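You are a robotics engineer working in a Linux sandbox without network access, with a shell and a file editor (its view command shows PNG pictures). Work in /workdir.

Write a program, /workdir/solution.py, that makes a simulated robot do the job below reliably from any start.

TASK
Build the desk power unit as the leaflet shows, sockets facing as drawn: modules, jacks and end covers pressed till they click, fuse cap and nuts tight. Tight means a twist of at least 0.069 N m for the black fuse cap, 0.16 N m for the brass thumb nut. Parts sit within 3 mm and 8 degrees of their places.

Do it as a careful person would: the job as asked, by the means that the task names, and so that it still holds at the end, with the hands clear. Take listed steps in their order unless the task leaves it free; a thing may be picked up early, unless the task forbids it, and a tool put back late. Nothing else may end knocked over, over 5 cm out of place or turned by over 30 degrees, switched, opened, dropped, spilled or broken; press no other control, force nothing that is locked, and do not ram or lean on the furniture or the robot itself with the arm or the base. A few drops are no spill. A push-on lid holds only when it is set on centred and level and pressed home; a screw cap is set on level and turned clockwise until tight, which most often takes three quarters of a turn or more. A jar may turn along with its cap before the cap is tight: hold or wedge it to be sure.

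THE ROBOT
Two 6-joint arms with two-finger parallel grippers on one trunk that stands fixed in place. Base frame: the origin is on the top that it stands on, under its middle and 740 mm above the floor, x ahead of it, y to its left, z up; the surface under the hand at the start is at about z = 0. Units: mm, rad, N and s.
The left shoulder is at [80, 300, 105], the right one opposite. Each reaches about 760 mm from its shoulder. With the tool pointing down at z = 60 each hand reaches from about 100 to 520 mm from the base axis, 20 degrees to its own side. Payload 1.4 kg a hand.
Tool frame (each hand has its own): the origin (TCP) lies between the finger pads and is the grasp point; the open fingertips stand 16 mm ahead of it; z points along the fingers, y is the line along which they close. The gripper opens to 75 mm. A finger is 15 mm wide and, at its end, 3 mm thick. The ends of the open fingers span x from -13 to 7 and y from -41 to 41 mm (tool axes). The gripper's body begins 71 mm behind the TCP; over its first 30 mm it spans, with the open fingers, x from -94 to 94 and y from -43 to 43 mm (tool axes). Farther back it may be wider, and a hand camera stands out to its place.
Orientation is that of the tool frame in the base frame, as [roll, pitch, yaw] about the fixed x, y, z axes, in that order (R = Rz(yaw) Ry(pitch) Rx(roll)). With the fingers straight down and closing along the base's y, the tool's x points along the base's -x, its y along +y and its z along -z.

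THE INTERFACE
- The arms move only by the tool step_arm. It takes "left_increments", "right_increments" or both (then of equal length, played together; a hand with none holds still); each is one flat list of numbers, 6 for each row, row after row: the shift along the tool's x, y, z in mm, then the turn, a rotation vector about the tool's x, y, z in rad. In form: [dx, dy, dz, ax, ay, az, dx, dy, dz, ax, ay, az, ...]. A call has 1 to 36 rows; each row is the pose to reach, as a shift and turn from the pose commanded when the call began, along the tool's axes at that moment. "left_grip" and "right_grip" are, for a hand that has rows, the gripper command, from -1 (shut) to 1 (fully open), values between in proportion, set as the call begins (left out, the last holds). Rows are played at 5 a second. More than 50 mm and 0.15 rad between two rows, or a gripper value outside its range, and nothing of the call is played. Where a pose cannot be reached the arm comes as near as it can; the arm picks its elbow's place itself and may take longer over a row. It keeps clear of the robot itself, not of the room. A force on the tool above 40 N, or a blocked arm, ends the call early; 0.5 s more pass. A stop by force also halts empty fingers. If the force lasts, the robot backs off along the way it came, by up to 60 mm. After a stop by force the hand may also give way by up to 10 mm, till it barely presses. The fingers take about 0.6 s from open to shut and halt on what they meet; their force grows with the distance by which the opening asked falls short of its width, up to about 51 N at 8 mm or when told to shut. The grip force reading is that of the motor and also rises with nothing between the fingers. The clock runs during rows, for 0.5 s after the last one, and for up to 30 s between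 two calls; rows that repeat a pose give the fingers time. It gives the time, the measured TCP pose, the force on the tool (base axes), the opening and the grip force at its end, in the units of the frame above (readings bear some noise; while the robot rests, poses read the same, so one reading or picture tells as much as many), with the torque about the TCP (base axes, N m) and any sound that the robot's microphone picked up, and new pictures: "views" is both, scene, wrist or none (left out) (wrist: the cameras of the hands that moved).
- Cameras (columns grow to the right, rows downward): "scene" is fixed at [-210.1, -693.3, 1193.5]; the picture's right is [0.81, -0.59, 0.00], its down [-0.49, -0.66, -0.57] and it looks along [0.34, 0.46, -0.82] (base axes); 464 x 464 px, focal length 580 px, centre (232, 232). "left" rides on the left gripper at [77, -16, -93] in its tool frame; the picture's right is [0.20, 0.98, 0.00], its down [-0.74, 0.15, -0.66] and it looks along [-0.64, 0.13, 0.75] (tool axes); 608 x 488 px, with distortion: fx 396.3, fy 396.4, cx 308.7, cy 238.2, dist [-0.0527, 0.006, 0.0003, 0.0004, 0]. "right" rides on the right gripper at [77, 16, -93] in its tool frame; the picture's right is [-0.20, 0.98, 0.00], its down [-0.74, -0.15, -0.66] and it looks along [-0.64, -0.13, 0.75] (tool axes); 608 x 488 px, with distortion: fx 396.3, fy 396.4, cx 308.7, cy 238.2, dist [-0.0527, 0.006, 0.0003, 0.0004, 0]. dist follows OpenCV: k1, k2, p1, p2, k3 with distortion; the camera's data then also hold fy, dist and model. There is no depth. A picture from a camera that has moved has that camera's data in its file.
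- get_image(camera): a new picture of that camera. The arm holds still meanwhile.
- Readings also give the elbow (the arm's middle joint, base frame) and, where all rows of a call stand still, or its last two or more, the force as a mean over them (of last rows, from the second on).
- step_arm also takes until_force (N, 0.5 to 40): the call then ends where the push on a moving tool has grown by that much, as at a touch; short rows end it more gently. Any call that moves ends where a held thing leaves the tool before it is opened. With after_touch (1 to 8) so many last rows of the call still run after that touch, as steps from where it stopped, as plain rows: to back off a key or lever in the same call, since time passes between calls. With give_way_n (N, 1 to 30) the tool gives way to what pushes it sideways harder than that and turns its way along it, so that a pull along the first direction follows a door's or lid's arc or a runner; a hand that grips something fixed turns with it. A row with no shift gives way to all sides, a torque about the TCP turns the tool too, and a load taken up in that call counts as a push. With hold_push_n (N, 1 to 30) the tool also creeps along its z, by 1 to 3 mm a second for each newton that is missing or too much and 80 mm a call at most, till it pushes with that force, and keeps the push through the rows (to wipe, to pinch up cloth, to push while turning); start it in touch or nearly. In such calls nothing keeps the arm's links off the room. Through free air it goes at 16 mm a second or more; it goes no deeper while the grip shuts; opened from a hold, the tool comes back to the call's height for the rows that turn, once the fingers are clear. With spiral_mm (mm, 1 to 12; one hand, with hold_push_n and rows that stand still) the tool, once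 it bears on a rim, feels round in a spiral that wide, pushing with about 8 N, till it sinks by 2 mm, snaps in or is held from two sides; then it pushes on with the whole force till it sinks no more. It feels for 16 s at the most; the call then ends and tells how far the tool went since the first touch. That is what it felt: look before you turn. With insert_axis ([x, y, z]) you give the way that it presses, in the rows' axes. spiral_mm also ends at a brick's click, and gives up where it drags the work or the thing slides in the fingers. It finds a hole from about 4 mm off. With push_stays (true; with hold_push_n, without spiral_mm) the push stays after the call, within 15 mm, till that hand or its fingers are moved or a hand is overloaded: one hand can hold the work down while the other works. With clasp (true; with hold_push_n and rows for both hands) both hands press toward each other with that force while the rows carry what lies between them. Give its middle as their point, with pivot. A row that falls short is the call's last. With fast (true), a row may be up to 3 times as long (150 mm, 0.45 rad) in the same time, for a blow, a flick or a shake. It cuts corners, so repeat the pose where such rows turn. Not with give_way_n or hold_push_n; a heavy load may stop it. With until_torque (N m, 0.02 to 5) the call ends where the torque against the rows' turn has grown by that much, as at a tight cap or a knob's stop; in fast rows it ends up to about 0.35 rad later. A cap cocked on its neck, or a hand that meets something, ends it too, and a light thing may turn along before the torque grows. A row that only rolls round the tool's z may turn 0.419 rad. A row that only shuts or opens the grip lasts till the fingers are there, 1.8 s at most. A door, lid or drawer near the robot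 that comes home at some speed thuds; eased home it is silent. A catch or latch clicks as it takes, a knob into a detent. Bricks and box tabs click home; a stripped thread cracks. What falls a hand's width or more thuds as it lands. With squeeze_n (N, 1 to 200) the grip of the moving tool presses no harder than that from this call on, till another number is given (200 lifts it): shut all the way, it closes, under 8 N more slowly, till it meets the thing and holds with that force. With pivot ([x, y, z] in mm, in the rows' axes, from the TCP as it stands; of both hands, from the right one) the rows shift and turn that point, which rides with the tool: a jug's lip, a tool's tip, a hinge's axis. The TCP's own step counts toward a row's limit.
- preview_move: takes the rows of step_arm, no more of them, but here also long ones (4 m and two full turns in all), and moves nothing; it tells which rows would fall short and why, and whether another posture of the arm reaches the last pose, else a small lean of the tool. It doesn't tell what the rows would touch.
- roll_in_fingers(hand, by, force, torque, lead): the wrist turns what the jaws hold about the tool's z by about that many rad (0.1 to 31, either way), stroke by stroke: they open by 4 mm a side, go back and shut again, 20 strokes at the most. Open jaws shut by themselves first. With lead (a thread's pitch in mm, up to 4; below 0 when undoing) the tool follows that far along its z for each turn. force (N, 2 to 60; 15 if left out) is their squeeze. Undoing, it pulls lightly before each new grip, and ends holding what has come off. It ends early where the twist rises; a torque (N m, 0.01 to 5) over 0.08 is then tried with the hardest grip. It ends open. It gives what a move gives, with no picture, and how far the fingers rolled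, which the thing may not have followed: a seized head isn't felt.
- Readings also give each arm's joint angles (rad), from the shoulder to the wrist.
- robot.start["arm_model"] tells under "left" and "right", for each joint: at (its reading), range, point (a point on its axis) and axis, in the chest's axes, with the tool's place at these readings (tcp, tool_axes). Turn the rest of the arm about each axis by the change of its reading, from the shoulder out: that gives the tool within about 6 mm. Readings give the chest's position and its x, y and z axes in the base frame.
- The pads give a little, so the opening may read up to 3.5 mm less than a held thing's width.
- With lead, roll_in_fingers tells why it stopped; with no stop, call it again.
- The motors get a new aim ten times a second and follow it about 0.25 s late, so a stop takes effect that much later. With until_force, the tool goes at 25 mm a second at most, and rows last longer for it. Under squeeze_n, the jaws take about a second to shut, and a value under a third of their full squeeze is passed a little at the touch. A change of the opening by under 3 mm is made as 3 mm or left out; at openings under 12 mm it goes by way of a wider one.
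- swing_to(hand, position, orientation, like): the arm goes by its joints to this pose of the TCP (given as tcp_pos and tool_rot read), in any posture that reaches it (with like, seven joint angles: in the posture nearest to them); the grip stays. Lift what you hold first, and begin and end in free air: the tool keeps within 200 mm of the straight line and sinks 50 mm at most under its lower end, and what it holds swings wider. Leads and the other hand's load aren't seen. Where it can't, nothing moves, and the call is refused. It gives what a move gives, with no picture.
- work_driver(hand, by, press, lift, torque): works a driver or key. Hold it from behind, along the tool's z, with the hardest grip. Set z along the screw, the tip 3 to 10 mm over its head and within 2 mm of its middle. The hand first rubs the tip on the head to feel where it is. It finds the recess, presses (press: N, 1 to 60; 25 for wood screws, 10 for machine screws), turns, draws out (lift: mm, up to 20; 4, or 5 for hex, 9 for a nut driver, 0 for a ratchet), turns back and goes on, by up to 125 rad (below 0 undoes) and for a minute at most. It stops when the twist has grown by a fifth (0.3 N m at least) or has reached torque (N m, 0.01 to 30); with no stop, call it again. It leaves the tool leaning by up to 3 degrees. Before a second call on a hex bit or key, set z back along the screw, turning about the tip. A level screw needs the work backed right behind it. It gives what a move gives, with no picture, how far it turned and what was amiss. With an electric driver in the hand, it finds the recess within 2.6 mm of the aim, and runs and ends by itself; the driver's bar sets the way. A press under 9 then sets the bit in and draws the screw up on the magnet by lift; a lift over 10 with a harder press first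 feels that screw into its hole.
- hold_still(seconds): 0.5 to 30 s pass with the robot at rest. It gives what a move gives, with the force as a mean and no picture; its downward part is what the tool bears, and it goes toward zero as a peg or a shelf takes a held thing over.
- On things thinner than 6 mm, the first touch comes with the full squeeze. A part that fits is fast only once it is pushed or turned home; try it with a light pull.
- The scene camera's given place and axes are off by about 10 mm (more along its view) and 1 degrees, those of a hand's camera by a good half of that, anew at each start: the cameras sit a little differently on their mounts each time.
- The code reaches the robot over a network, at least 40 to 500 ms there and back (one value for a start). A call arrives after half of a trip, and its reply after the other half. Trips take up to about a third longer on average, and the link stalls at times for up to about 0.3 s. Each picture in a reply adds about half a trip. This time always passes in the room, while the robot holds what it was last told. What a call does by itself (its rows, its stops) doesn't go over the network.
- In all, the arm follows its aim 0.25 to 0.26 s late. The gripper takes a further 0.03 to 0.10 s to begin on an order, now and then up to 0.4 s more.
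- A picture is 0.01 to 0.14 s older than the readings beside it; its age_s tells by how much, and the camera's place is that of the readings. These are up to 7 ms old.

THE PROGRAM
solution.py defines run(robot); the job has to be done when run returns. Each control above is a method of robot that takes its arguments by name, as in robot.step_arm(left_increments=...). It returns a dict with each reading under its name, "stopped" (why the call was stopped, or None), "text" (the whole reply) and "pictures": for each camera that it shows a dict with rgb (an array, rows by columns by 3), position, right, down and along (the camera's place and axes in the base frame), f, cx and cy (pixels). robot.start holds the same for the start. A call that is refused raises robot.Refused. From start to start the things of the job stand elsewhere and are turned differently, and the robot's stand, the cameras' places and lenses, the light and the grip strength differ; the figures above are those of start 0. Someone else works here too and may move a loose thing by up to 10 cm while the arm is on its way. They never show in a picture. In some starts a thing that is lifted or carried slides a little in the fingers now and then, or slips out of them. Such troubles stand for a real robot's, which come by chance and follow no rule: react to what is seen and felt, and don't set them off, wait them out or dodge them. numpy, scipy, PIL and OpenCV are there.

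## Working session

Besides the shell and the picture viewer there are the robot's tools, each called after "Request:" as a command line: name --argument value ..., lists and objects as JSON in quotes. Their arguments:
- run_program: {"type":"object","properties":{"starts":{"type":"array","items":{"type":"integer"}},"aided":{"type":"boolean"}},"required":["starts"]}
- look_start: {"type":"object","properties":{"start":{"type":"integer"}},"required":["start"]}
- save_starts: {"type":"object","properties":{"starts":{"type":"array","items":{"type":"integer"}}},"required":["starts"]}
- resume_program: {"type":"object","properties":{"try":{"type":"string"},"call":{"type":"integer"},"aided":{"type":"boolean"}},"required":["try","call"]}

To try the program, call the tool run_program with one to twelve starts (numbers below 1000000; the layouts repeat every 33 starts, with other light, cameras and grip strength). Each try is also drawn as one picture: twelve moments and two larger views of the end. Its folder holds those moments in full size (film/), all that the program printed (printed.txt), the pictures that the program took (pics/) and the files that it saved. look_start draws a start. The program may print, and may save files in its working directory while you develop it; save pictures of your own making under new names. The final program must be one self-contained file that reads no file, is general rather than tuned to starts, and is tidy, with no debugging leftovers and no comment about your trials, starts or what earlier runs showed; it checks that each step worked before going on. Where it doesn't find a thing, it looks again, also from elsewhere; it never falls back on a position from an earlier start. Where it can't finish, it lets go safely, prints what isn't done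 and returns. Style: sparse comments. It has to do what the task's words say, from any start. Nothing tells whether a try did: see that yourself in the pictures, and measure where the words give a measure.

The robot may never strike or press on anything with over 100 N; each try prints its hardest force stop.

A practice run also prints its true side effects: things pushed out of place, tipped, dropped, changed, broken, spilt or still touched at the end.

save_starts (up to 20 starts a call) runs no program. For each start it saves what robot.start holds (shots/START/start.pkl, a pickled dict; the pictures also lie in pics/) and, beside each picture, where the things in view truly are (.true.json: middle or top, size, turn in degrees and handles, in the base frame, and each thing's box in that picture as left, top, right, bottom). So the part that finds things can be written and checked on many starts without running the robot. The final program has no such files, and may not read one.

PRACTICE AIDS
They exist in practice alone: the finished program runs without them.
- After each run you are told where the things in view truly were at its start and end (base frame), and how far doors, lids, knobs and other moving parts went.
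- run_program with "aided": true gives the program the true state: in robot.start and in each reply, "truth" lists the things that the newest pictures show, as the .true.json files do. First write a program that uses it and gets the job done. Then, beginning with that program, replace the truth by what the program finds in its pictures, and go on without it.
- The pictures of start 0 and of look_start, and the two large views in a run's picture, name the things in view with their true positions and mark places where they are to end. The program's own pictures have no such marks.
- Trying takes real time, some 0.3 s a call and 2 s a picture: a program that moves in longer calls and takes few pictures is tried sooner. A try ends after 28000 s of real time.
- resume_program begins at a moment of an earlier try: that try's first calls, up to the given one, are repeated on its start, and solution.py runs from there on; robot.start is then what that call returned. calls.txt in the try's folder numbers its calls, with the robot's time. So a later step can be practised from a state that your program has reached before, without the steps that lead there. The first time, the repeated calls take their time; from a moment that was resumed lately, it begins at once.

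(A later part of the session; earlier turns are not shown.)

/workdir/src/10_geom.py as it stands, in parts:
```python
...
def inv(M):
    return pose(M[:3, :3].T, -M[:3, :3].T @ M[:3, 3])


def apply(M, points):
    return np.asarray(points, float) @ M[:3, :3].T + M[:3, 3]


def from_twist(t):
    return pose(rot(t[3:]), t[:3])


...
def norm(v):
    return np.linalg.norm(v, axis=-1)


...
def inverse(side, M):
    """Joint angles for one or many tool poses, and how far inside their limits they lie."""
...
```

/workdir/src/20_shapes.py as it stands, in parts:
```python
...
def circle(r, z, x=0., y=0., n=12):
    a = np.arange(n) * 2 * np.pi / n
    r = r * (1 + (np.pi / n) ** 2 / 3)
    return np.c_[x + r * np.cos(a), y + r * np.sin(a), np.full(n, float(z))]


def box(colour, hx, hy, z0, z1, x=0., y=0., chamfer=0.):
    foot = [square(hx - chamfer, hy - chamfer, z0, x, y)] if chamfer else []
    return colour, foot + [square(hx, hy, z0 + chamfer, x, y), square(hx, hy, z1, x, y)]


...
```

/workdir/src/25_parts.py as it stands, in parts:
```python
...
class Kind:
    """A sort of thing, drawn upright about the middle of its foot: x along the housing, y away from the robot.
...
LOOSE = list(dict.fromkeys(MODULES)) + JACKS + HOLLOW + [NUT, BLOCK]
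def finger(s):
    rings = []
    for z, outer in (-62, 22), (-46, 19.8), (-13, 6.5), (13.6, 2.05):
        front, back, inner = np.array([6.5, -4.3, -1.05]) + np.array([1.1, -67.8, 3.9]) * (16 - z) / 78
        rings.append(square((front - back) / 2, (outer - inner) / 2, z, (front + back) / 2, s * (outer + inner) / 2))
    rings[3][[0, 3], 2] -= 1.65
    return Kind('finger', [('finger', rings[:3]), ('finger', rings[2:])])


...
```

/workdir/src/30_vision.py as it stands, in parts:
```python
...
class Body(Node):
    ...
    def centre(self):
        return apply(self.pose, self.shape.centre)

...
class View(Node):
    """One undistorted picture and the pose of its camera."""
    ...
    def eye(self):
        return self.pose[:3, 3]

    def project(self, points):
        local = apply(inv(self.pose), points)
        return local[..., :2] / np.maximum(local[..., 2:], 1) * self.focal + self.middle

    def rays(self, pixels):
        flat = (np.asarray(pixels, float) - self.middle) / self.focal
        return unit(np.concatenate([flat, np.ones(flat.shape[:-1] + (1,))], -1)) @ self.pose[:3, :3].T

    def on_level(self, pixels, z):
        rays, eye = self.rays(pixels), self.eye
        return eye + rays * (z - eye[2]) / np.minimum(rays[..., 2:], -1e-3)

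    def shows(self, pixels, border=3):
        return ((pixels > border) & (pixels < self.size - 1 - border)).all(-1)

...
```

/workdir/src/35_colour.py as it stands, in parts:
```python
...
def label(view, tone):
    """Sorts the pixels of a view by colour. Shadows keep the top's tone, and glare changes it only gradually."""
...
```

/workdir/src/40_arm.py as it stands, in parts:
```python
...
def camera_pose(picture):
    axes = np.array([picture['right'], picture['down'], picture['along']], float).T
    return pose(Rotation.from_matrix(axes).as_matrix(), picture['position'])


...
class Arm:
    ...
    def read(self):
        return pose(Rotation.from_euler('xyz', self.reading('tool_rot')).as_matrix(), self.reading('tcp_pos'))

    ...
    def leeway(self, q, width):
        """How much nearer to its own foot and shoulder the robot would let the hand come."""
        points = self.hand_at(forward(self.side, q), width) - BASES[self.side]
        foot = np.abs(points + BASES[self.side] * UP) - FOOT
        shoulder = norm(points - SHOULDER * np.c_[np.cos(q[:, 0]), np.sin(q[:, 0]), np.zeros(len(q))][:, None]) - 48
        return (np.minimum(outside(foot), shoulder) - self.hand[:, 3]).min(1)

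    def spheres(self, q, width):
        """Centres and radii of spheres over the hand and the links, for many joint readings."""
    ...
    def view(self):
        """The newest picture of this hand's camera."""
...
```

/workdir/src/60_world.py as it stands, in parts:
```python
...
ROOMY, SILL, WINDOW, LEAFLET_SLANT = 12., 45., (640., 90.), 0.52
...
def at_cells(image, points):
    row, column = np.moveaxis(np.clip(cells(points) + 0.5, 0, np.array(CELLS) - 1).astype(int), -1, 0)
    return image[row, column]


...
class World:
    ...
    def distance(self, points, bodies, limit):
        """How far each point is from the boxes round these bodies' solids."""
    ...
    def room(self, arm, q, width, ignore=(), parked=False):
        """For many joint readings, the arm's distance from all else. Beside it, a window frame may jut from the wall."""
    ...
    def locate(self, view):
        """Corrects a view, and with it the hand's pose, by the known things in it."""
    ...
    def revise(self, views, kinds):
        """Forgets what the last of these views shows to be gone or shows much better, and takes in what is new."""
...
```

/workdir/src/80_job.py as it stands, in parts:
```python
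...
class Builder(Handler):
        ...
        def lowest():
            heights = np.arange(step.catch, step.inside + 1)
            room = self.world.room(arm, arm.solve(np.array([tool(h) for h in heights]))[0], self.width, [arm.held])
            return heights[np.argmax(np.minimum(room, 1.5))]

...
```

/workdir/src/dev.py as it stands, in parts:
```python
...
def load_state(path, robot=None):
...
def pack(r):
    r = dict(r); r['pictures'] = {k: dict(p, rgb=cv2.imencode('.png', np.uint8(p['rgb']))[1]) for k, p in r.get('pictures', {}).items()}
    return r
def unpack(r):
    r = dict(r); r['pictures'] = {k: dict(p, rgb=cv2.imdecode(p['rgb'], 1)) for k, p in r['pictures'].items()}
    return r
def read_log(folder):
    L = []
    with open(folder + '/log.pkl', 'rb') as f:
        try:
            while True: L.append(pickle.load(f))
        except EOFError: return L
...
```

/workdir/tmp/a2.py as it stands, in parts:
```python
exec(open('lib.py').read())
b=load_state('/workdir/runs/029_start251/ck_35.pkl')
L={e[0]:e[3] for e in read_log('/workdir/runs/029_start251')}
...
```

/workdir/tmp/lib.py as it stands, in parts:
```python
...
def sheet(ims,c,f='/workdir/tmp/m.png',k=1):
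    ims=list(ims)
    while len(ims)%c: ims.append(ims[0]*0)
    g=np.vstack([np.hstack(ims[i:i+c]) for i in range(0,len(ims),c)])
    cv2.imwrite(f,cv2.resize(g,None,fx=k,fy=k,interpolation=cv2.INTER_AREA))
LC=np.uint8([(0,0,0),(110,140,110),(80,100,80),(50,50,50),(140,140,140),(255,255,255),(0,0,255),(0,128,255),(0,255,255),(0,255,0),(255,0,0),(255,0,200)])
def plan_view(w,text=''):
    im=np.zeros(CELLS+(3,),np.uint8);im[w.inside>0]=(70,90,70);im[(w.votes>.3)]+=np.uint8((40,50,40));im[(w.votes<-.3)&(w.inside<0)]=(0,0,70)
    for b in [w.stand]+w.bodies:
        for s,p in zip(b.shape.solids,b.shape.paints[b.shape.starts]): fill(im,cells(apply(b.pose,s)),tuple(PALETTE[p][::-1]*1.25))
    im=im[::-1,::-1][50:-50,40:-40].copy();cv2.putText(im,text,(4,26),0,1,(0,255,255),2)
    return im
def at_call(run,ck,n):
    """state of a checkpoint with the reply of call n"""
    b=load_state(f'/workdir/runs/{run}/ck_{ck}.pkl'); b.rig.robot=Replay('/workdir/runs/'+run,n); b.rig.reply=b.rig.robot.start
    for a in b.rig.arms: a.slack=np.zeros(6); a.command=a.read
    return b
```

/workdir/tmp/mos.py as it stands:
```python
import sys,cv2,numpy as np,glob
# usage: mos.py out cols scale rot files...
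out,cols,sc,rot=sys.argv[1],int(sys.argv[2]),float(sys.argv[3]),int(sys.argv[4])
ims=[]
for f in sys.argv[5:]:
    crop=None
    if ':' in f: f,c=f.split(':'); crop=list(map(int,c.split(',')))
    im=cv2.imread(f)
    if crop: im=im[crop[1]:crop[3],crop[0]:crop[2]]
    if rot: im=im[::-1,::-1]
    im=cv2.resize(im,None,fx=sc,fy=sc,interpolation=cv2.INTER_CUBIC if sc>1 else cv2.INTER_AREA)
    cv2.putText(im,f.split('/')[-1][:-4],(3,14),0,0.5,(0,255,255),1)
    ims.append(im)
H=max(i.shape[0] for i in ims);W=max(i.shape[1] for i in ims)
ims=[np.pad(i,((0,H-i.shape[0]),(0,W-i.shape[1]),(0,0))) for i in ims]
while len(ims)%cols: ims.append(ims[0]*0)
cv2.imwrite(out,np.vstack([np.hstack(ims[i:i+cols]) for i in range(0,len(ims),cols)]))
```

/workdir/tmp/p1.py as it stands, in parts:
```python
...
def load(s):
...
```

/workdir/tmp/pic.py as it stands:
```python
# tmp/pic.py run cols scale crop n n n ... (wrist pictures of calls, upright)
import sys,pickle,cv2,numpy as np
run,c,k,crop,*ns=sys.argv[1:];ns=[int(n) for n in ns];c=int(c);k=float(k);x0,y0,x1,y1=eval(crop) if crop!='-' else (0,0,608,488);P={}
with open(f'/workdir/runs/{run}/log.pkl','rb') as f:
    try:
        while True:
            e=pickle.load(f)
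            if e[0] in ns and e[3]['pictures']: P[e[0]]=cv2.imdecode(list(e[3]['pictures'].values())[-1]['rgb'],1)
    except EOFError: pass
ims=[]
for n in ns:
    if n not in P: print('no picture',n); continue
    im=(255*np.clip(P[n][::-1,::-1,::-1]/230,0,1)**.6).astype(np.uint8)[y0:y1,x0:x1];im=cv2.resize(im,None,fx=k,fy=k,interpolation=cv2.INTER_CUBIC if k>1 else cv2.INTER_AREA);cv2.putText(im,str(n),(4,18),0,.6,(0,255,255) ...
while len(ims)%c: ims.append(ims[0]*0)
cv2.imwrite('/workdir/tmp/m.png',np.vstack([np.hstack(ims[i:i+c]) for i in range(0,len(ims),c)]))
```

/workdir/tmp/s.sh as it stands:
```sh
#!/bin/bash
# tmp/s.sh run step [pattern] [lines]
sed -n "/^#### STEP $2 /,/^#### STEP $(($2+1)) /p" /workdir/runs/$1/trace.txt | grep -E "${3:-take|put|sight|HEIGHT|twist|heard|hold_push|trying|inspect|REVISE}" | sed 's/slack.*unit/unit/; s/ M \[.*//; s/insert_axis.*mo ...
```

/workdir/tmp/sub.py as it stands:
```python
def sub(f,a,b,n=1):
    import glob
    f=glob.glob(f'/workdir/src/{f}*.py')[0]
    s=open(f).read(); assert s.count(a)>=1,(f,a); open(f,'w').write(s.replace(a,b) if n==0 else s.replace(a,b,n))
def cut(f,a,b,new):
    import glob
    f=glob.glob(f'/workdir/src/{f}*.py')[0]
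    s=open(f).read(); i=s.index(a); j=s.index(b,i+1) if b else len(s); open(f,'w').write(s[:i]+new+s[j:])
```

View /workdir/tmp/m.png

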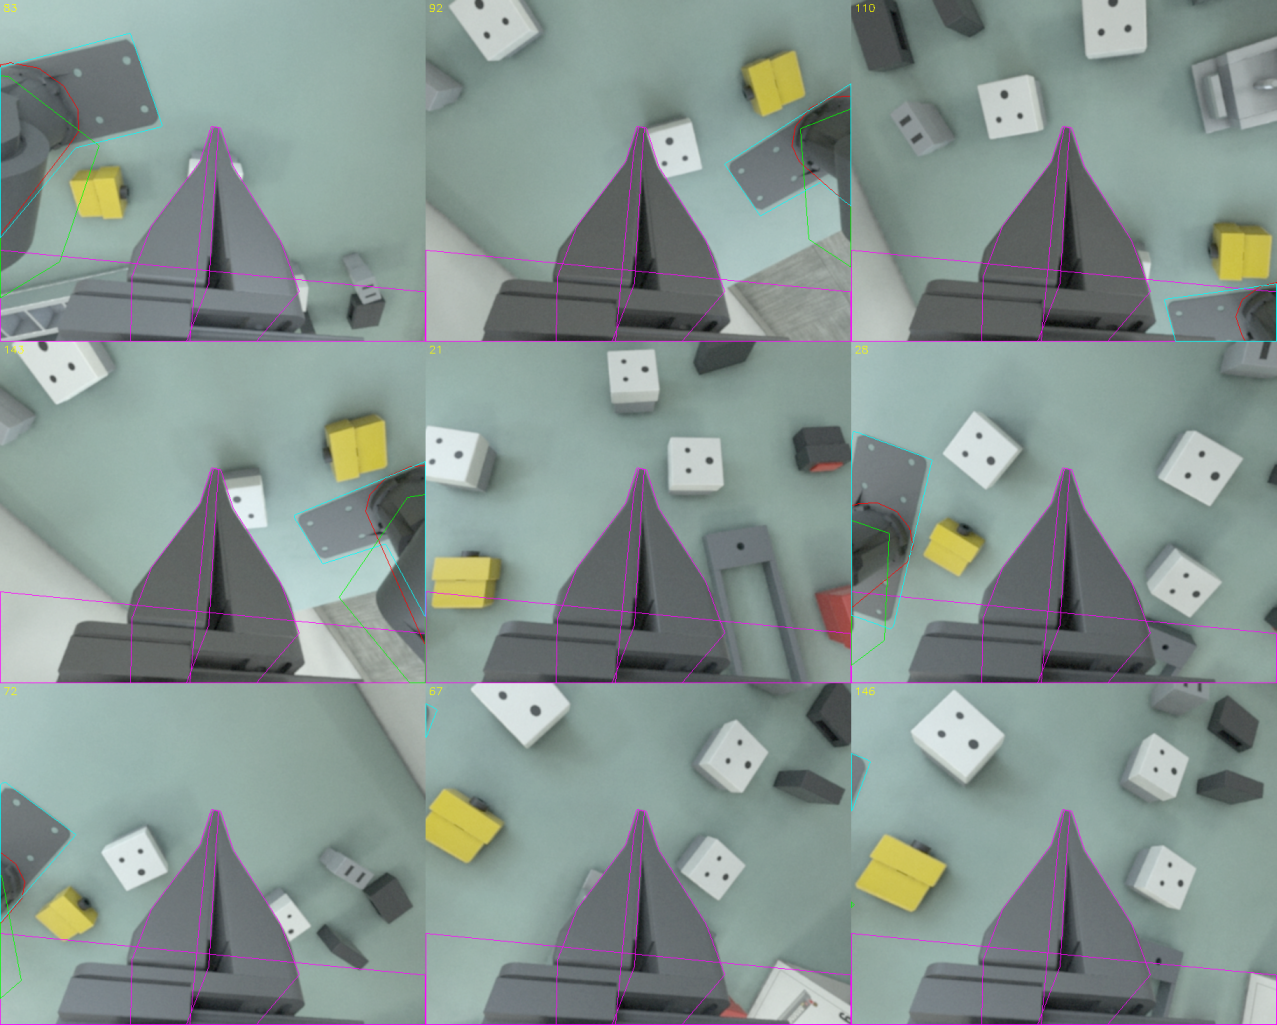

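```bash
cd /workdir/tmp && sed -n '120,181p' ../src/dev.py | cut -c1-220 | grep -n -A8 "def _rev" ; cat > a3.py <<'E'
exec(open('lib.py').read())
b=load_state('/workdir/runs/029_start251/ck_65.pkl')
L={e[0]:e[3] for e in read_log('/workdir/runs/029_start251')}
class R: n=0
b.rig.robot=R
ims=[];views=[]
for n in range(66,136):
    r=L[n];R.n=n
    for side,p in r['pictures'].items():
        b.rig.reply=unpack(r); a=[a for a in b.rig.arms if a.side==side][0]; a.slack=np.zeros(6)
        v=a.view(); label(v,a.tone); views=views[-22:]+[v]
        if n in(89,112): views=[v]
        b.world.locate(v); old=list(b.world.loose); b.world.revise(views,LOOSE)
        for x in b.world.loose:
            if x not in old and not any(o.kind is x.kind and norm(o.centre-x.centre)<10 for o in old):
                px=v.project(x.centre); print('NEW',n,x.kind.name,x.centre.round(),round(1/x.merit),round(x.score,2))
                im=cv2.getRectSubPix(v.rgb[...,::-1].copy(),(160,160),tuple(px)); lb=cv2.getRectSubPix(LC[v.labels],(160,160),tuple(px.round()))
                cv2.putText(im,str(n),(4,16),0,.5,(0,255,255),1); ims.append(np.vstack([im,lb]))
sheet(ims[:24],8)
E
python3 a3.py | grep NEW
```

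```text
32:def _revise(self, views, kinds):
33-    old = list(self.loose); yield
34-    ch = [f'{s}{b.kind.name}{b.centre.round()}' for s, A, B in (('-', old, self.loose), ('+', self.loose, old)) for b in A if b not in B]
35-    if ch: print(f'  {_n(views[-1].arm)} REVISE', *ch)
36-def _travel(self, arm, tool, *a, **k):
37-    yield
38-    print(f'  {_n(arm)} travel {arm.side[0]}', arm.tool[:3, 3].round(), 'miss', (arm.tool - tool)[:3, 3].round(1))
39-def summary(b):
40-    w = b.world
NEW 67 fuse module [145. 328.  11.] 303 1.25
NEW 76 fuse cap [ 411. -376.   10.] 4593 0.43
NEW 90 fuse cap [217. 606.  10.] 4765 0.38
NEW 92 fuse cap [117. 608.  10.] 4686 0.47
NEW 103 fuse cap [ -3. -91.  10.] 4265 0.59
NEW 113 fuse cap [265. 547.  10.] 4301 0.42
NEW 118 fuse cap [366. 548.  10.] 3815 0.31
NEW 127 fuse cap [134. 681.  10.] 21089 0.89
NEW 129 fuse cap [ 479. -435.   10.] 5608 0.91
NEW 133 fuse cap [230. 667.  10.] 5619 0.8
```

View /workdir/tmp/m.png

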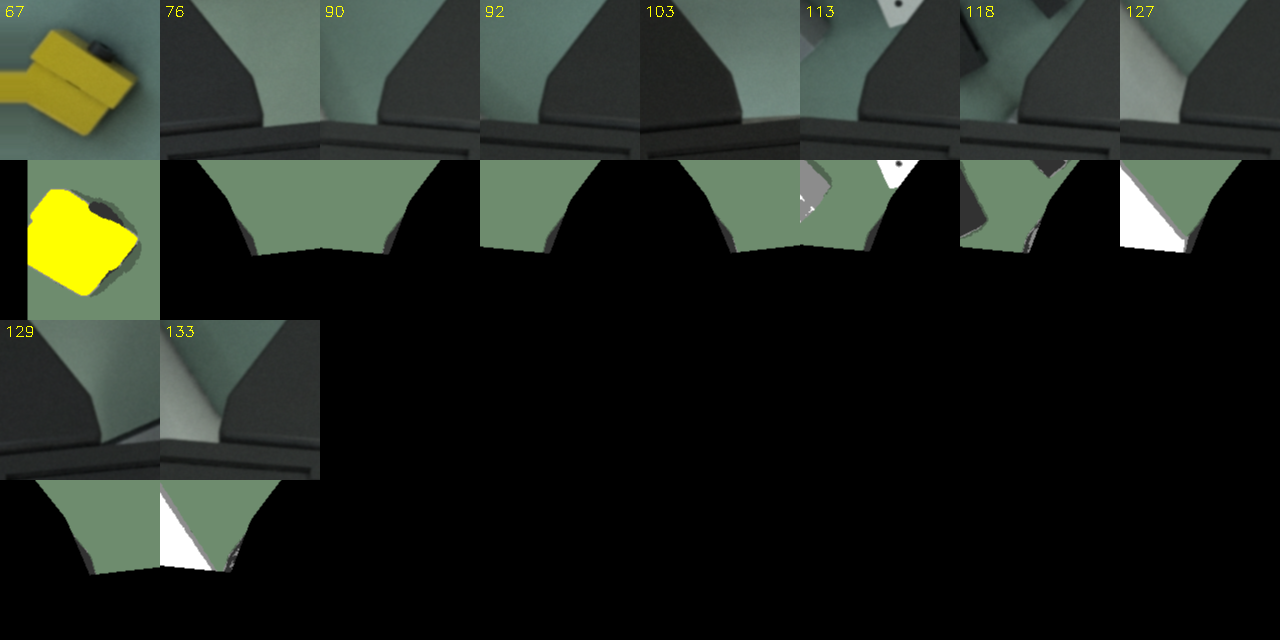

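```bash
cd /workdir/tmp && python3 - <<'E'
from sub import *
sub('25',"    return Kind('finger', [('finger', rings[:3]), ('finger', rings[2:])])",
"    return Kind('finger', [('finger', rings[:3]), ('finger', rings[2:]), box('finger', 30, 6, -62, -44, -22, s * 16)])")
E
python3 a3.py | grep NEW; cd ..; tmp/s.sh 029_start238 18 'take|put|sight|HEIGHT|heard|trying|inspect|travel|glide|stopped' 40 170
```

```text
NEW 67 fuse module [146. 328.  11.] 303 1.25
 take end cover at [532. 176. 19.] up 1.0 left tilt -15 w 18 cost 3.2 via [[280.0, 200.0]]
 634 travel r [ 261. -301. 120.] miss [ 1.4 -0.5 0.1]
 635 travel l [525. 179. 74.] miss [-3.9 1.5 -0.4]
 635 inspect end cover False [0.23 0.08 0. 0. 0. 0.42] fuse cap 0.78
 take end cover at [359. 330. 9.] up -0.0 left tilt -48 w 58 cost 5.3 via [[280.0, 200.0]]
 [636] stopped in row 11 (left hand): the force on the tool passed its limit at 40 N (the readings are from after the stop); the commanded pose is now the measured one
trying again: stopped in row 11 (left hand): the force on the tool passed its limit at 40 N (the readings are from after the stop); the commanded pose is now the measured
 take end cover at [359. 330. 9.] up -0.0 left tilt 37 w 39 cost 5.6 via [[330.0, 277.0], [320.0, 260.0]]
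 638 travel l [358. 320. 66.] miss [1.3 0.3 0.9]
 638 inspect end cover True [ 0. 0. -0. 0. 0. -0.] end cover 1.21
 639 glide [358.2 319.8 26.1] miss [1.7 0.1 3.4] [ 0.3 -0.2 0. ] F [-0.4, -0.2, 1.1]
 640 glide [356.6 319.8 23.8] miss [0.1 0.1 1.1] [ 0.1 0.1 -0. ] F [1.6, 0.1, -0.7]
 642 glide [357.7 320.1 69.4] miss [0.8 0.2 0.8] [-0. -0.1 0. ] F [0.0, 0.0, -1.2]
 put [330. 277. 29.] up 0.0 tipped 0 tilt -52
 643 travel l [309. 269. 78.] miss [ 1.8 1.8 -1.8]
 644 glide [306.5 265.5 42.8] miss [-0.7 -1.7 2.3] [ 0. -0.1 -0.3] F [-0.4, 1.4, 2.4]
 646 glide [306.7 264. 90.7] miss [ 0.4 -0.3 1.1] [-0.2 0.1 0.2] F [-0.2, 0.0, -1.9]
 take end cover at [319. 258. 29.] up 0.0 left tilt -52 w 18 cost 3.4 via [[320.0, 260.0]]
 647 travel l [312. 245. 85.] miss [-0.7 -1.6 3.7]
 647 inspect end cover True [ 0.01 0. -0.1 0. -0.01 0. ] end cover 0.77
 648 glide [313.3 247.6 37.9] miss [ 0.5 1. -1.6] [-0.2 -0.2 0. ] F [0.3, 0.7, 0.8]
 649 glide [313. 247.3 38.2] miss [ 0.2 0.7 -1.4] [-0.2 -0.2 -0. ] F [-0.1, 0.9, -0.9]
 650 glide [312.7 247.1 39.1] miss [-0. 0.5 -0.5] [ 0. -0.1 0.2] F [0.9, -1.8, 0.7]
 652 glide [313.8 247.4 82.9] miss [ 1. 0. -1.2] [-0. -0.1 -0.1] F [0.3, -0.7, -1.1]
 put [320. 260. 0.] up 1.0 tipped 0 tilt 38
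 653 travel l [318. 248. 73.] miss [-1.5 -1.8 -1. ]
 654 glide [321. 249. 34.9] miss [ 1.4 -0.4 0.7] [-0.1 0.2 0.1] F [-0.2, -0.7, 0.4]
 656 glide [322.6 250.3 79.4] miss [ 0.8 0.5 -0.9] [-0.1 0.1 0.1] F [0.0, -0.1, -2.2]
 take end cover at [321. 260. 19.] up 1.0 left tilt -23 w 58 cost 2.0 via []
 657 travel l [314. 260. 83.] miss [ 1.1 0.7 -0. ]
 657 inspect end cover True [ 0. 0. 0. 0. 0. -0.01] end cover 1.31
 658 glide [313.7 260.7 41.2] miss [1. 1.1 0.4] [0. 0.1 0.4] F [-0.5, -0.5, 1.6]
 659 glide [312.7 260.2 39.8] miss [ 0. 0.6 -1. ] [0. 0.2 0.2] F [2.1, 0.4, 1.0]
 661 glide [313.1 260.5 84.6] miss [ 0.4 0.1 -0.6] [ 0. -0.1 -0.1] F [-0.2, -0.8, -1.1]
 662 travel l [286. 87. 103.] miss [-0.5 0.5 1.9]
 662 sight [-5.6 3.3 55.8] tilt [-0. -0.6]
 663 glide [285.1 83.4 65.3] miss [-0.6 0.6 0.3] [-0.1 -0.6 -0.3] F [-0.1, 0.1, 0.8]
 663 sight [-1.2 -0.4 19.6] tilt [-0.1 -0.5]
 664 glide [284.6 83.4 64.9] miss [-1.1 0.9 1.5] [-0.1 -0.5 -0.2] F [3.6, -0.8, 6.7]
 665 glide [286. 84.5 64.7] miss [0.3 1.9 1.2] [-0.1 0.3 0.3] F [-3.3, 1.6, 5.5]
```

```bash
cd /workdir && python3 tmp/j.py 029_start238 left 635 636 637; cat tmp/j.py; python3 tmp/pic.py 029_start238 3 0.7 - 635 638 663; cat > tmp/a4.py <<'E'
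exec(open('/workdir/tmp/lib.py').read())
run='029_start238'
L={e[0]:e for e in read_log('/workdir/runs/'+run)}
print(L[636][3]['text'][:900])
cks=sorted(int(f.split('_')[-1][:-4]) for f in glob.glob(f'/workdir/runs/{run}/ck_*'))
b=at_call(run,max(c for c in cks if c<636),635); a=b.rig.arms[0]
rows=np.array(L[636][2]['left_increments']).reshape(-1,6)
P=np.array([a.read@from_twist(r) for r in rows]); q=inverse('left',P)[0]
print(np.c_[np.arange(1,len(q)+1),P[:,:3,3].round(),q,b.world.room(a,q,70),b.lowest(a,q)])
for x in b.world.loose: print(x.kind.name,x.centre.round())
print(b.world.far)
cv2.imwrite('/workdir/tmp/n.png',plan_view(b.world))
E
python3 tmp/a4.py
```

```text
635 q [-15.  58.  30.  84.   1. -10.] tcp [524. 184.  70.] elbow [296. 236. 245.] wrist [529. 172. 314.] F [10.0, -1.8, 1.7]
636 q [ 12. -21. 144.  15. -15. -17.] tcp [350. 331.  62.] elbow [-13. 284. 352.] wrist [220. 334. 268.] F [-3.3, 0.1, -1.8]
637 q [ 11. -19. 134.  27. -15. -17.] tcp [352. 329.  90.] elbow [ -6. 287. 354.] wrist [236. 336. 305.] F [-2.6, 0.1, -1.9]
import os; os.environ['QUIET']='1'
exec(open('tmp/lib.py').read())
run=sys.argv[1];ns=[int(x) for x in sys.argv[3:]];side=sys.argv[2]
for e in read_log('/workdir/runs/'+run):
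    if e[0] in ns:
        r=e[3];M=pose_of(r,side);q=inverse(side,M)[0];F=links(side,q)
        print(e[0],'q',(q/DEG).round(),'tcp',M[:3,3].round(),'elbow',F[2][:3,3].round(),'wrist',F[3][:3,3].round(),'F',r[side+'_wrist_force'])
time_s: 1805.2
left_tcp_pos: [350.5, 330.6, 62.1]
left_tool_rot: [3.131, 0.766, 2.955]
left_wrist_force: [-3.3, 0.1, -1.8]
left_moment: [-0.05, -0.09, -0.05]
left_finger_gap: 69.8
left_gripper_force: 0.0
left_joint angles: [-0.211, -0.367, 0.0, 2.517, 0.262, 1.309, -0.293]
left_elbow: [-13.1, 284.1, 350.9]
right_tcp_pos: [265.5, -303.1, 119.8]
right_tool_rot: [3.133, -0.012, 3.141]
right_wrist_force: [-1.6, 0.2, -1.4]
right_moment: [-0.01, -0.01, 0.0]
right_finger_gap: 36.9
right_gripper_force: 0.1
right_joint angles: [-0.019, -0.075, 0.0, 1.92, 1.309, 1.562, -0.019]
right_elbow: [59.9, -300.0, 368.0]
left joints allow a turn about the tool's z of: [1.745, -2.443]
chest position: [-0.0, 0.0, 104.9]
chest axes: [[1.0, 0.0, 0.0], [0.0, 1.0, 0.0], [0.0, 0.0, 1.0]]
stops so far: 1, the hardest at 40 N
stopped in row 11 (left hand): the force on the tool passed its limit at 40 N (the readings
[[  1.   525.   184.    90.    -0.27   0.94   0.58   1.43   0.01  -0.18  14.43  76.56]
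 [  2.   519.   209.   115.    -0.2    0.74   0.83   1.29  -0.02  -0.19  25.86 103.37]
 [  3.   503.   242.   130.    -0.13   0.53   1.13   1.13  -0.07  -0.21  20.29 120.18]
 [  4.   477.   270.   136.    -0.05   0.33   1.41   0.97  -0.11  -0.23  16.8  128.53]
 [  5.   446.   294.   133.     0.02   0.14   1.68   0.82  -0.15  -0.25  14.02 128.36]
 [  6.   412.   311.   123.     0.09  -0.05   1.94   0.68  -0.19  -0.27   9.45 120.66]
 [  7.   379.   323.   107.     0.15  -0.22   2.18   0.55  -0.22  -0.28   2.28 106.54]
 [  8.   347.   331.    86.     0.21  -0.38   2.41   0.43  -0.25  -0.3   -1.75  84.96]
 [  9.   348.   331.    58.     0.21  -0.34   2.5    0.3   -0.25  -0.3   -0.92  57.43]
 [ 10.   347.   331.    44.     0.21  -0.32   2.54   0.23  -0.25  -0.3   -0.51  43.69]
 [ 11.   347.   331.    44.     0.21  -0.32   2.54   0.23  -0.25  -0.3   -0.51  43.69]]
wooden block [ 491. -434.    8.]
end cover [359. 330.   9.]
end cover [532. 176.  19.]
fuse cap [ 341. -674.   10.]
752.0
```

View /workdir/tmp/m.png

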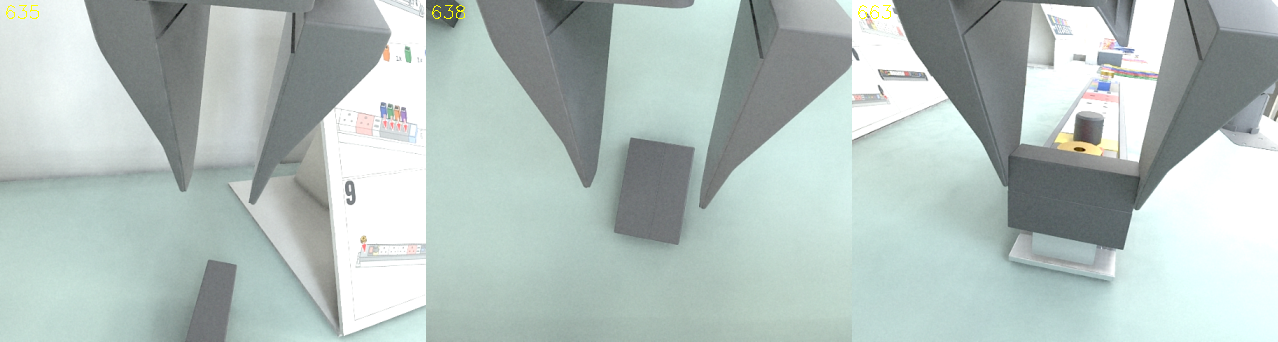

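```bash
cd /workdir && cat >> tmp/a4.py <<'E'
w=b.world
pts,rad=a.spheres(q[7:10],70)
print('leeway',a.leeway(q[7:10],70))
for P in pts:
    x,y,z=P.T
    ins=at_cells(w.inside,P-np.clip(z,0,260)[:,None]*(LEAFLET_SLANT,0,0))
    behind = np.clip(np.min([w.far - WINDOW[0] - x + rad, np.abs(y) - 300, z + rad - WINDOW[1]], 0) / 25, 0, 1)
    for nm,v in dict(ins=ins-rad,ins2=ins-rad-SILL*behind,back=x+55+np.maximum(z-220,0)*3-rad,stand=w.distance(P,[w.stand],99)-rad,bod=w.distance(P,w.bodies,99)-rad).items():
        i=np.argmin(v); print(nm,v[i].round(1),P[i].round(),rad[i],end=' | ')
    print()
print(open(f'/workdir/runs/{run}/calls.txt').read().split('\n')[635:638])
E
python3 tmp/a4.py | tail -6 | cut -c1-400; ls runs/029_start238/film; python3 tmp/mos.py /workdir/tmp/m.png 2 1 0 shots/7/pics/000_scene.png runs/029_start238/film/$(ls runs/029_start238/film | sed -n 11p)
```

```text
752.0
leeway [67.01 69.61 71.6 ]
ins -5.0 [257. 354. 247.] 43.0 | ins2 -5.0 [257. 354. 247.] 43.0 | back 61.1 [ 32. 294. 228.] 48.0 | stand 44.5 [ 32. 294. 228.] 48.0 | bod 51.0 [ 32. 294. 228.] 48.0 | 
ins -2.6 [258. 354. 219.] 43.0 | ins2 -2.6 [258. 354. 219.] 43.0 | back 71.5 [ 36. 295. 229.] 48.0 | stand 46.4 [ 36. 295. 229.] 48.0 | bod 42.4 [346. 299.  60.] 0.0 | 
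ins -1.5 [257. 354. 206.] 43.0 | ins2 -1.5 [257. 354. 206.] 43.0 | back 76.7 [ 39. 295. 230.] 48.0 | stand 47.3 [ 39. 295. 230.] 48.0 | bod 28.9 [345. 298.  46.] 0.0 | 
['636 1805.2 s step_arm', '637 1806.7 s step_arm', '638 1812.8 s step_arm']
00_0s.png
01_59s.png
02_129s.png
03_182s.png
04_294s.png
05_455s.png
06_711s.png
07_926s.png
08_1143s.png
09_1341s.png
10_1659s.png
11_2028s.png
```

View /workdir/tmp/m.png

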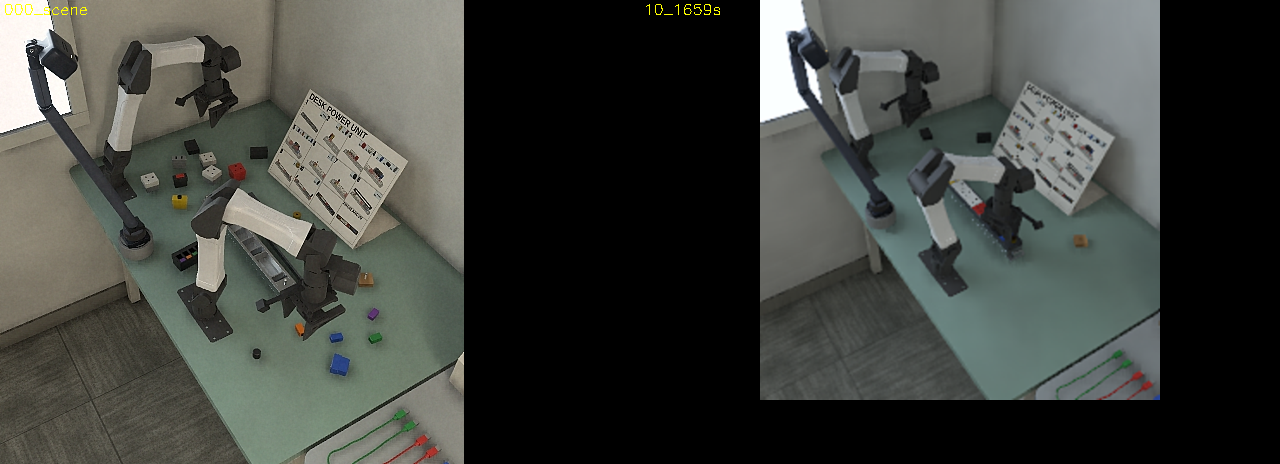

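```bash
cd /workdir && cat > tmp/a5.py <<'E'
exec(open('/workdir/tmp/lib.py').read())
s=pickle.load(open('/workdir/shots/7/start.pkl','rb')); p=s['pictures']['scene']
v=View(p,camera_pose(p))
for px in [(88,137),(70,168),(270,98),(150,140)]:
    r=v.rays(np.array(px,float)); print(px,'z0',v.on_level(np.array(px,float),0).round(),[ (v.eye+r*(y-v.eye[1])/r[1]).round() for y in (360,400,420)])
run='029_start238'
L={e[0]:e for e in read_log('/workdir/runs/'+run)}
b=at_call(run,633,635) if os.path.exists(f'/workdir/runs/{run}/ck_633.pkl') else None
ims=[]
for n,e in L.items():
    if 'left' in e[3]['pictures']:
        b.rig.reply=unpack(e[3]); a=b.rig.arms[0]; w=a.view(); P=np.array([240,395,40.]); px=w.project(P)
        if w.shows(px,30) and apply(inv(w.pose),P)[2]>0:
            im=w.rgb[...,::-1].copy(); cv2.circle(im,tuple(map(int,px)),4,(0,0,255),1); im=im[::-1,::-1].copy(); cv2.putText(im,str(n),(4,16),0,.5,(0,255,255),1); ims.append(im)
print(len(ims)); sheet(ims[::max(len(ims)//6,1)][:6],3,k=.6)
for n in 635,636,637: print(L[n][3]['left_wrist_force'], L[n][3]['left_moment'], L[n][3]['time_s'])
E
python3 tmp/a5.py
```

```text
(88, 137) z0 [ 69. 583.   0.] [array([ 11., 360., 168.]), array([ 22., 400., 138.]), array([ 27., 420., 123.])]
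(70, 168) z0 [-45. 453.   0.] [array([-65., 360.,  76.]), array([-56., 400.,  43.]), array([-52., 420.,  27.])]
(270, 98) z0 [753. 464.   0.] [array([682., 360.,  84.]), array([709., 400.,  52.]), array([723., 420.,  35.])]
(150, 140) z0 [250. 457.   0.] [array([213., 360.,  79.]), array([228., 400.,  46.]), array([236., 420.,  30.])]
3
[10.0, -1.8, 1.7] [0.04, 0.08, 0.02] 1800.9
[-3.3, 0.1, -1.8] [-0.05, -0.09, -0.05] 1805.2
[-2.6, 0.1, -1.9] [-0.01, 0.0, -0.01] 1806.7
```

View /workdir/tmp/m.png

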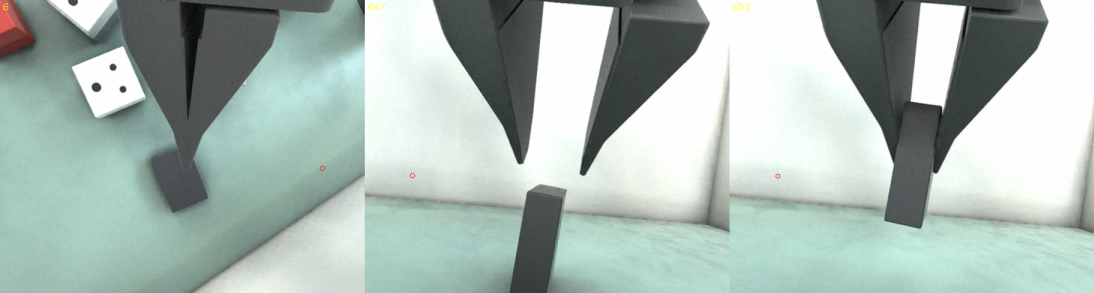

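```bash
cd /workdir && grep -H -E "^ +\[[0-9]+\].*(passed its limit|blocked)" runs/0*/trace.txt | cut -c1-130 | while read l; do r=$(echo "$l" | cut -d/ -f2); n=$(echo "$l" | sed 's/.*\[\([0-9]*\)\].*/\1/'); s=$(echo "$l" | grep -o "left\|right" | head -1); echo "$r $(echo $l | grep -o 'row [0-9]*') $s $(python3 tmp/j.py $r $s $n)"; done | tail -24 | cut -c1-190
```

```text
025_start104 row 2 left 438 q [-25.  -2. 118.  65.  -1. 111.] tcp [283. 144.  76.] elbow [ 68. 296. 369.] wrist [291. 191. 316.] F [-0.4, 3.6, 16.4]
025_start104 row 5 left 450 q [-23.  -4. 120.  64.  -4. 112.] tcp [283. 147.  76.] elbow [ 63. 299. 368.] wrist [289. 201. 313.] F [-1.2, 4.7, 16.8]
025_start104 row 2 left 472 q [-26.  -3. 119.  65.  -1. 115.] tcp [283. 144.  76.] elbow [ 65. 298. 369.] wrist [286. 189. 316.] F [-1.7, 5.7, 14.7]
025_start104 row 3 left 484 q [-24.  -4. 120.  63.  -4. 112.] tcp [283. 145.  76.] elbow [ 63. 299. 368.] wrist [288. 199. 314.] F [-0.9, 4.5, 16.7]
025_start104 row 3 left 496 q [-24.  -4. 120.  64.  -4. 115.] tcp [284. 145.  76.] elbow [ 62. 299. 368.] wrist [287. 201. 313.] F [0.1, 4.3, 17.5]
025_start104 row 4 left 547 q [-38.  15. 103.  65.   3. -14.] tcp [292. 142.  62.] elbow [130. 246. 360.] wrist [323.  95. 299.] F [2.0, -1.8, 16.4]
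025_start104 row 34 left 560 q [ 84. -23. 138.  55. -28.  93.] tcp [198. 490. 104.] elbow [ 51. 216. 348.] wrist [ 78. 463. 301.] F [0.2, 0.3, 0.2]
025_start104 row 6 left 563 q [ 84. -24. 139.  51. -28.  94.] tcp [198. 498. 102.] elbow [ 51. 215. 347.] wrist [ 76. 461. 296.] F [2.0, -1.8, -2.5]
025_start104 row 2 left 566 q [ 84. -23. 137.  57. -28.  94.] tcp [196. 488. 106.] elbow [ 51. 218. 348.] wrist [ 77. 464. 303.] F [7.5, 0.7, 0.2]
026_start202 row 5 right 772 q [ 40.   3. 116.  46.  20.  49.] tcp [283. -80.  64.] elbow [  85. -279.  369.] wrist [ 272. -122.  305.] F [-3.8, -2.6, 13.9]
026_start214 row 27 left 32 q [ 85.  14.  96.  65. -39.  79.] tcp [226. 628. 155.] elbow [ 67. 385. 361.] wrist [ 88. 634. 332.] F [5.8, 1.0, 2.2]
026_start214 row 8 left 35 q [ 85.  14.  96.  64. -39.  79.] tcp [226. 629. 155.] elbow [ 67. 384. 361.] wrist [ 88. 634. 332.] F [5.9, -1.4, 0.8]
026_start214 row 4 left 38 q [ 85.  14.  96.  66. -39.  79.] tcp [226. 626. 155.] elbow [ 67. 386. 361.] wrist [ 89. 635. 333.] F [5.6, 2.7, 2.5]
026_start214 row 28 left 51 q [ 85.  16. 100.  64. -38.  87.] tcp [228. 622. 128.] elbow [ 69. 392. 359.] wrist [ 91. 637. 305.] F [-0.5, 0.8, 0.7]
026_start214 row 8 left 54 q [ 85.  16. 104.  68. -39.  88.] tcp [227. 596. 114.] elbow [ 69. 394. 358.] wrist [ 91. 635. 288.] F [-0.2, 0.5, 0.1]
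026_start214 row 5 left 59 q [ 91.  14. 100.  77. -40.  82.] tcp [193. 598. 149.] elbow [ 58. 382. 362.] wrist [ 52. 631. 319.] F [15.2, -17.4, 1.1]
026_start214 row 4 left 61 q [ 86.  13.  99.  76. -39.  76.] tcp [218. 584. 154.] elbow [ 65. 379. 362.] wrist [ 83. 628. 327.] F [-0.8, 1.9, -0.2]
026_start214 row 3 left 64 q [ 90.  13. 101.  73. -39.  84.] tcp [199. 601. 144.] elbow [ 60. 380. 362.] wrist [ 60. 628. 318.] F [-0.6, 1.6, 0.4]
026_start214 row 3 left 67 q [ 91.  13. 101.  73. -39.  85.] tcp [196. 602. 141.] elbow [ 59. 380. 362.] wrist [ 57. 628. 315.] F [1.8, -1.4, 0.6]
026_start214 row 3 left 69 q [ 89.  13. 100.  74. -38.  80.] tcp [204. 594. 145.] elbow [ 62. 380. 362.] wrist [ 67. 629. 319.] F [-0.9, -1.5, 0.3]
026_start214 row 3 left 72 q [ 90.  13. 102.  73. -39.  85.] tcp [197. 602. 140.] elbow [ 60. 380. 362.] wrist [ 59. 628. 314.] F [1.0, -1.3, 1.1]
026_start214 row 3 left 75 q [ 91.  14. 101.  74. -38.  84.] tcp [195. 599. 140.] elbow [ 59. 382. 362.] wrist [ 57. 630. 314.] F [2.4, -3.2, 1.6]
026_start214 row 2 left 77 q [ 90.  14. 101.  75. -38.  82.] tcp [198. 594. 140.] elbow [ 60. 382. 362.] wrist [ 61. 630. 315.] F [-1.0, -2.0, -0.2]
029_start238 row 11 left 636 q [ 12. -21. 144.  15. -15. -17.] tcp [350. 331.  62.] elbow [-13. 284. 352.] wrist [220. 334. 268.] F [-3.3, 0.1, -1.8]
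```

```bash
cd /workdir && ./mk x7 && tar czf bak/src_030.tgz src tmp/*.py && df -h . | tail -1 && du -sh runs
```

```text
/dev/vda        252G  9.0G   73G  12% /
7.0G	runs
```

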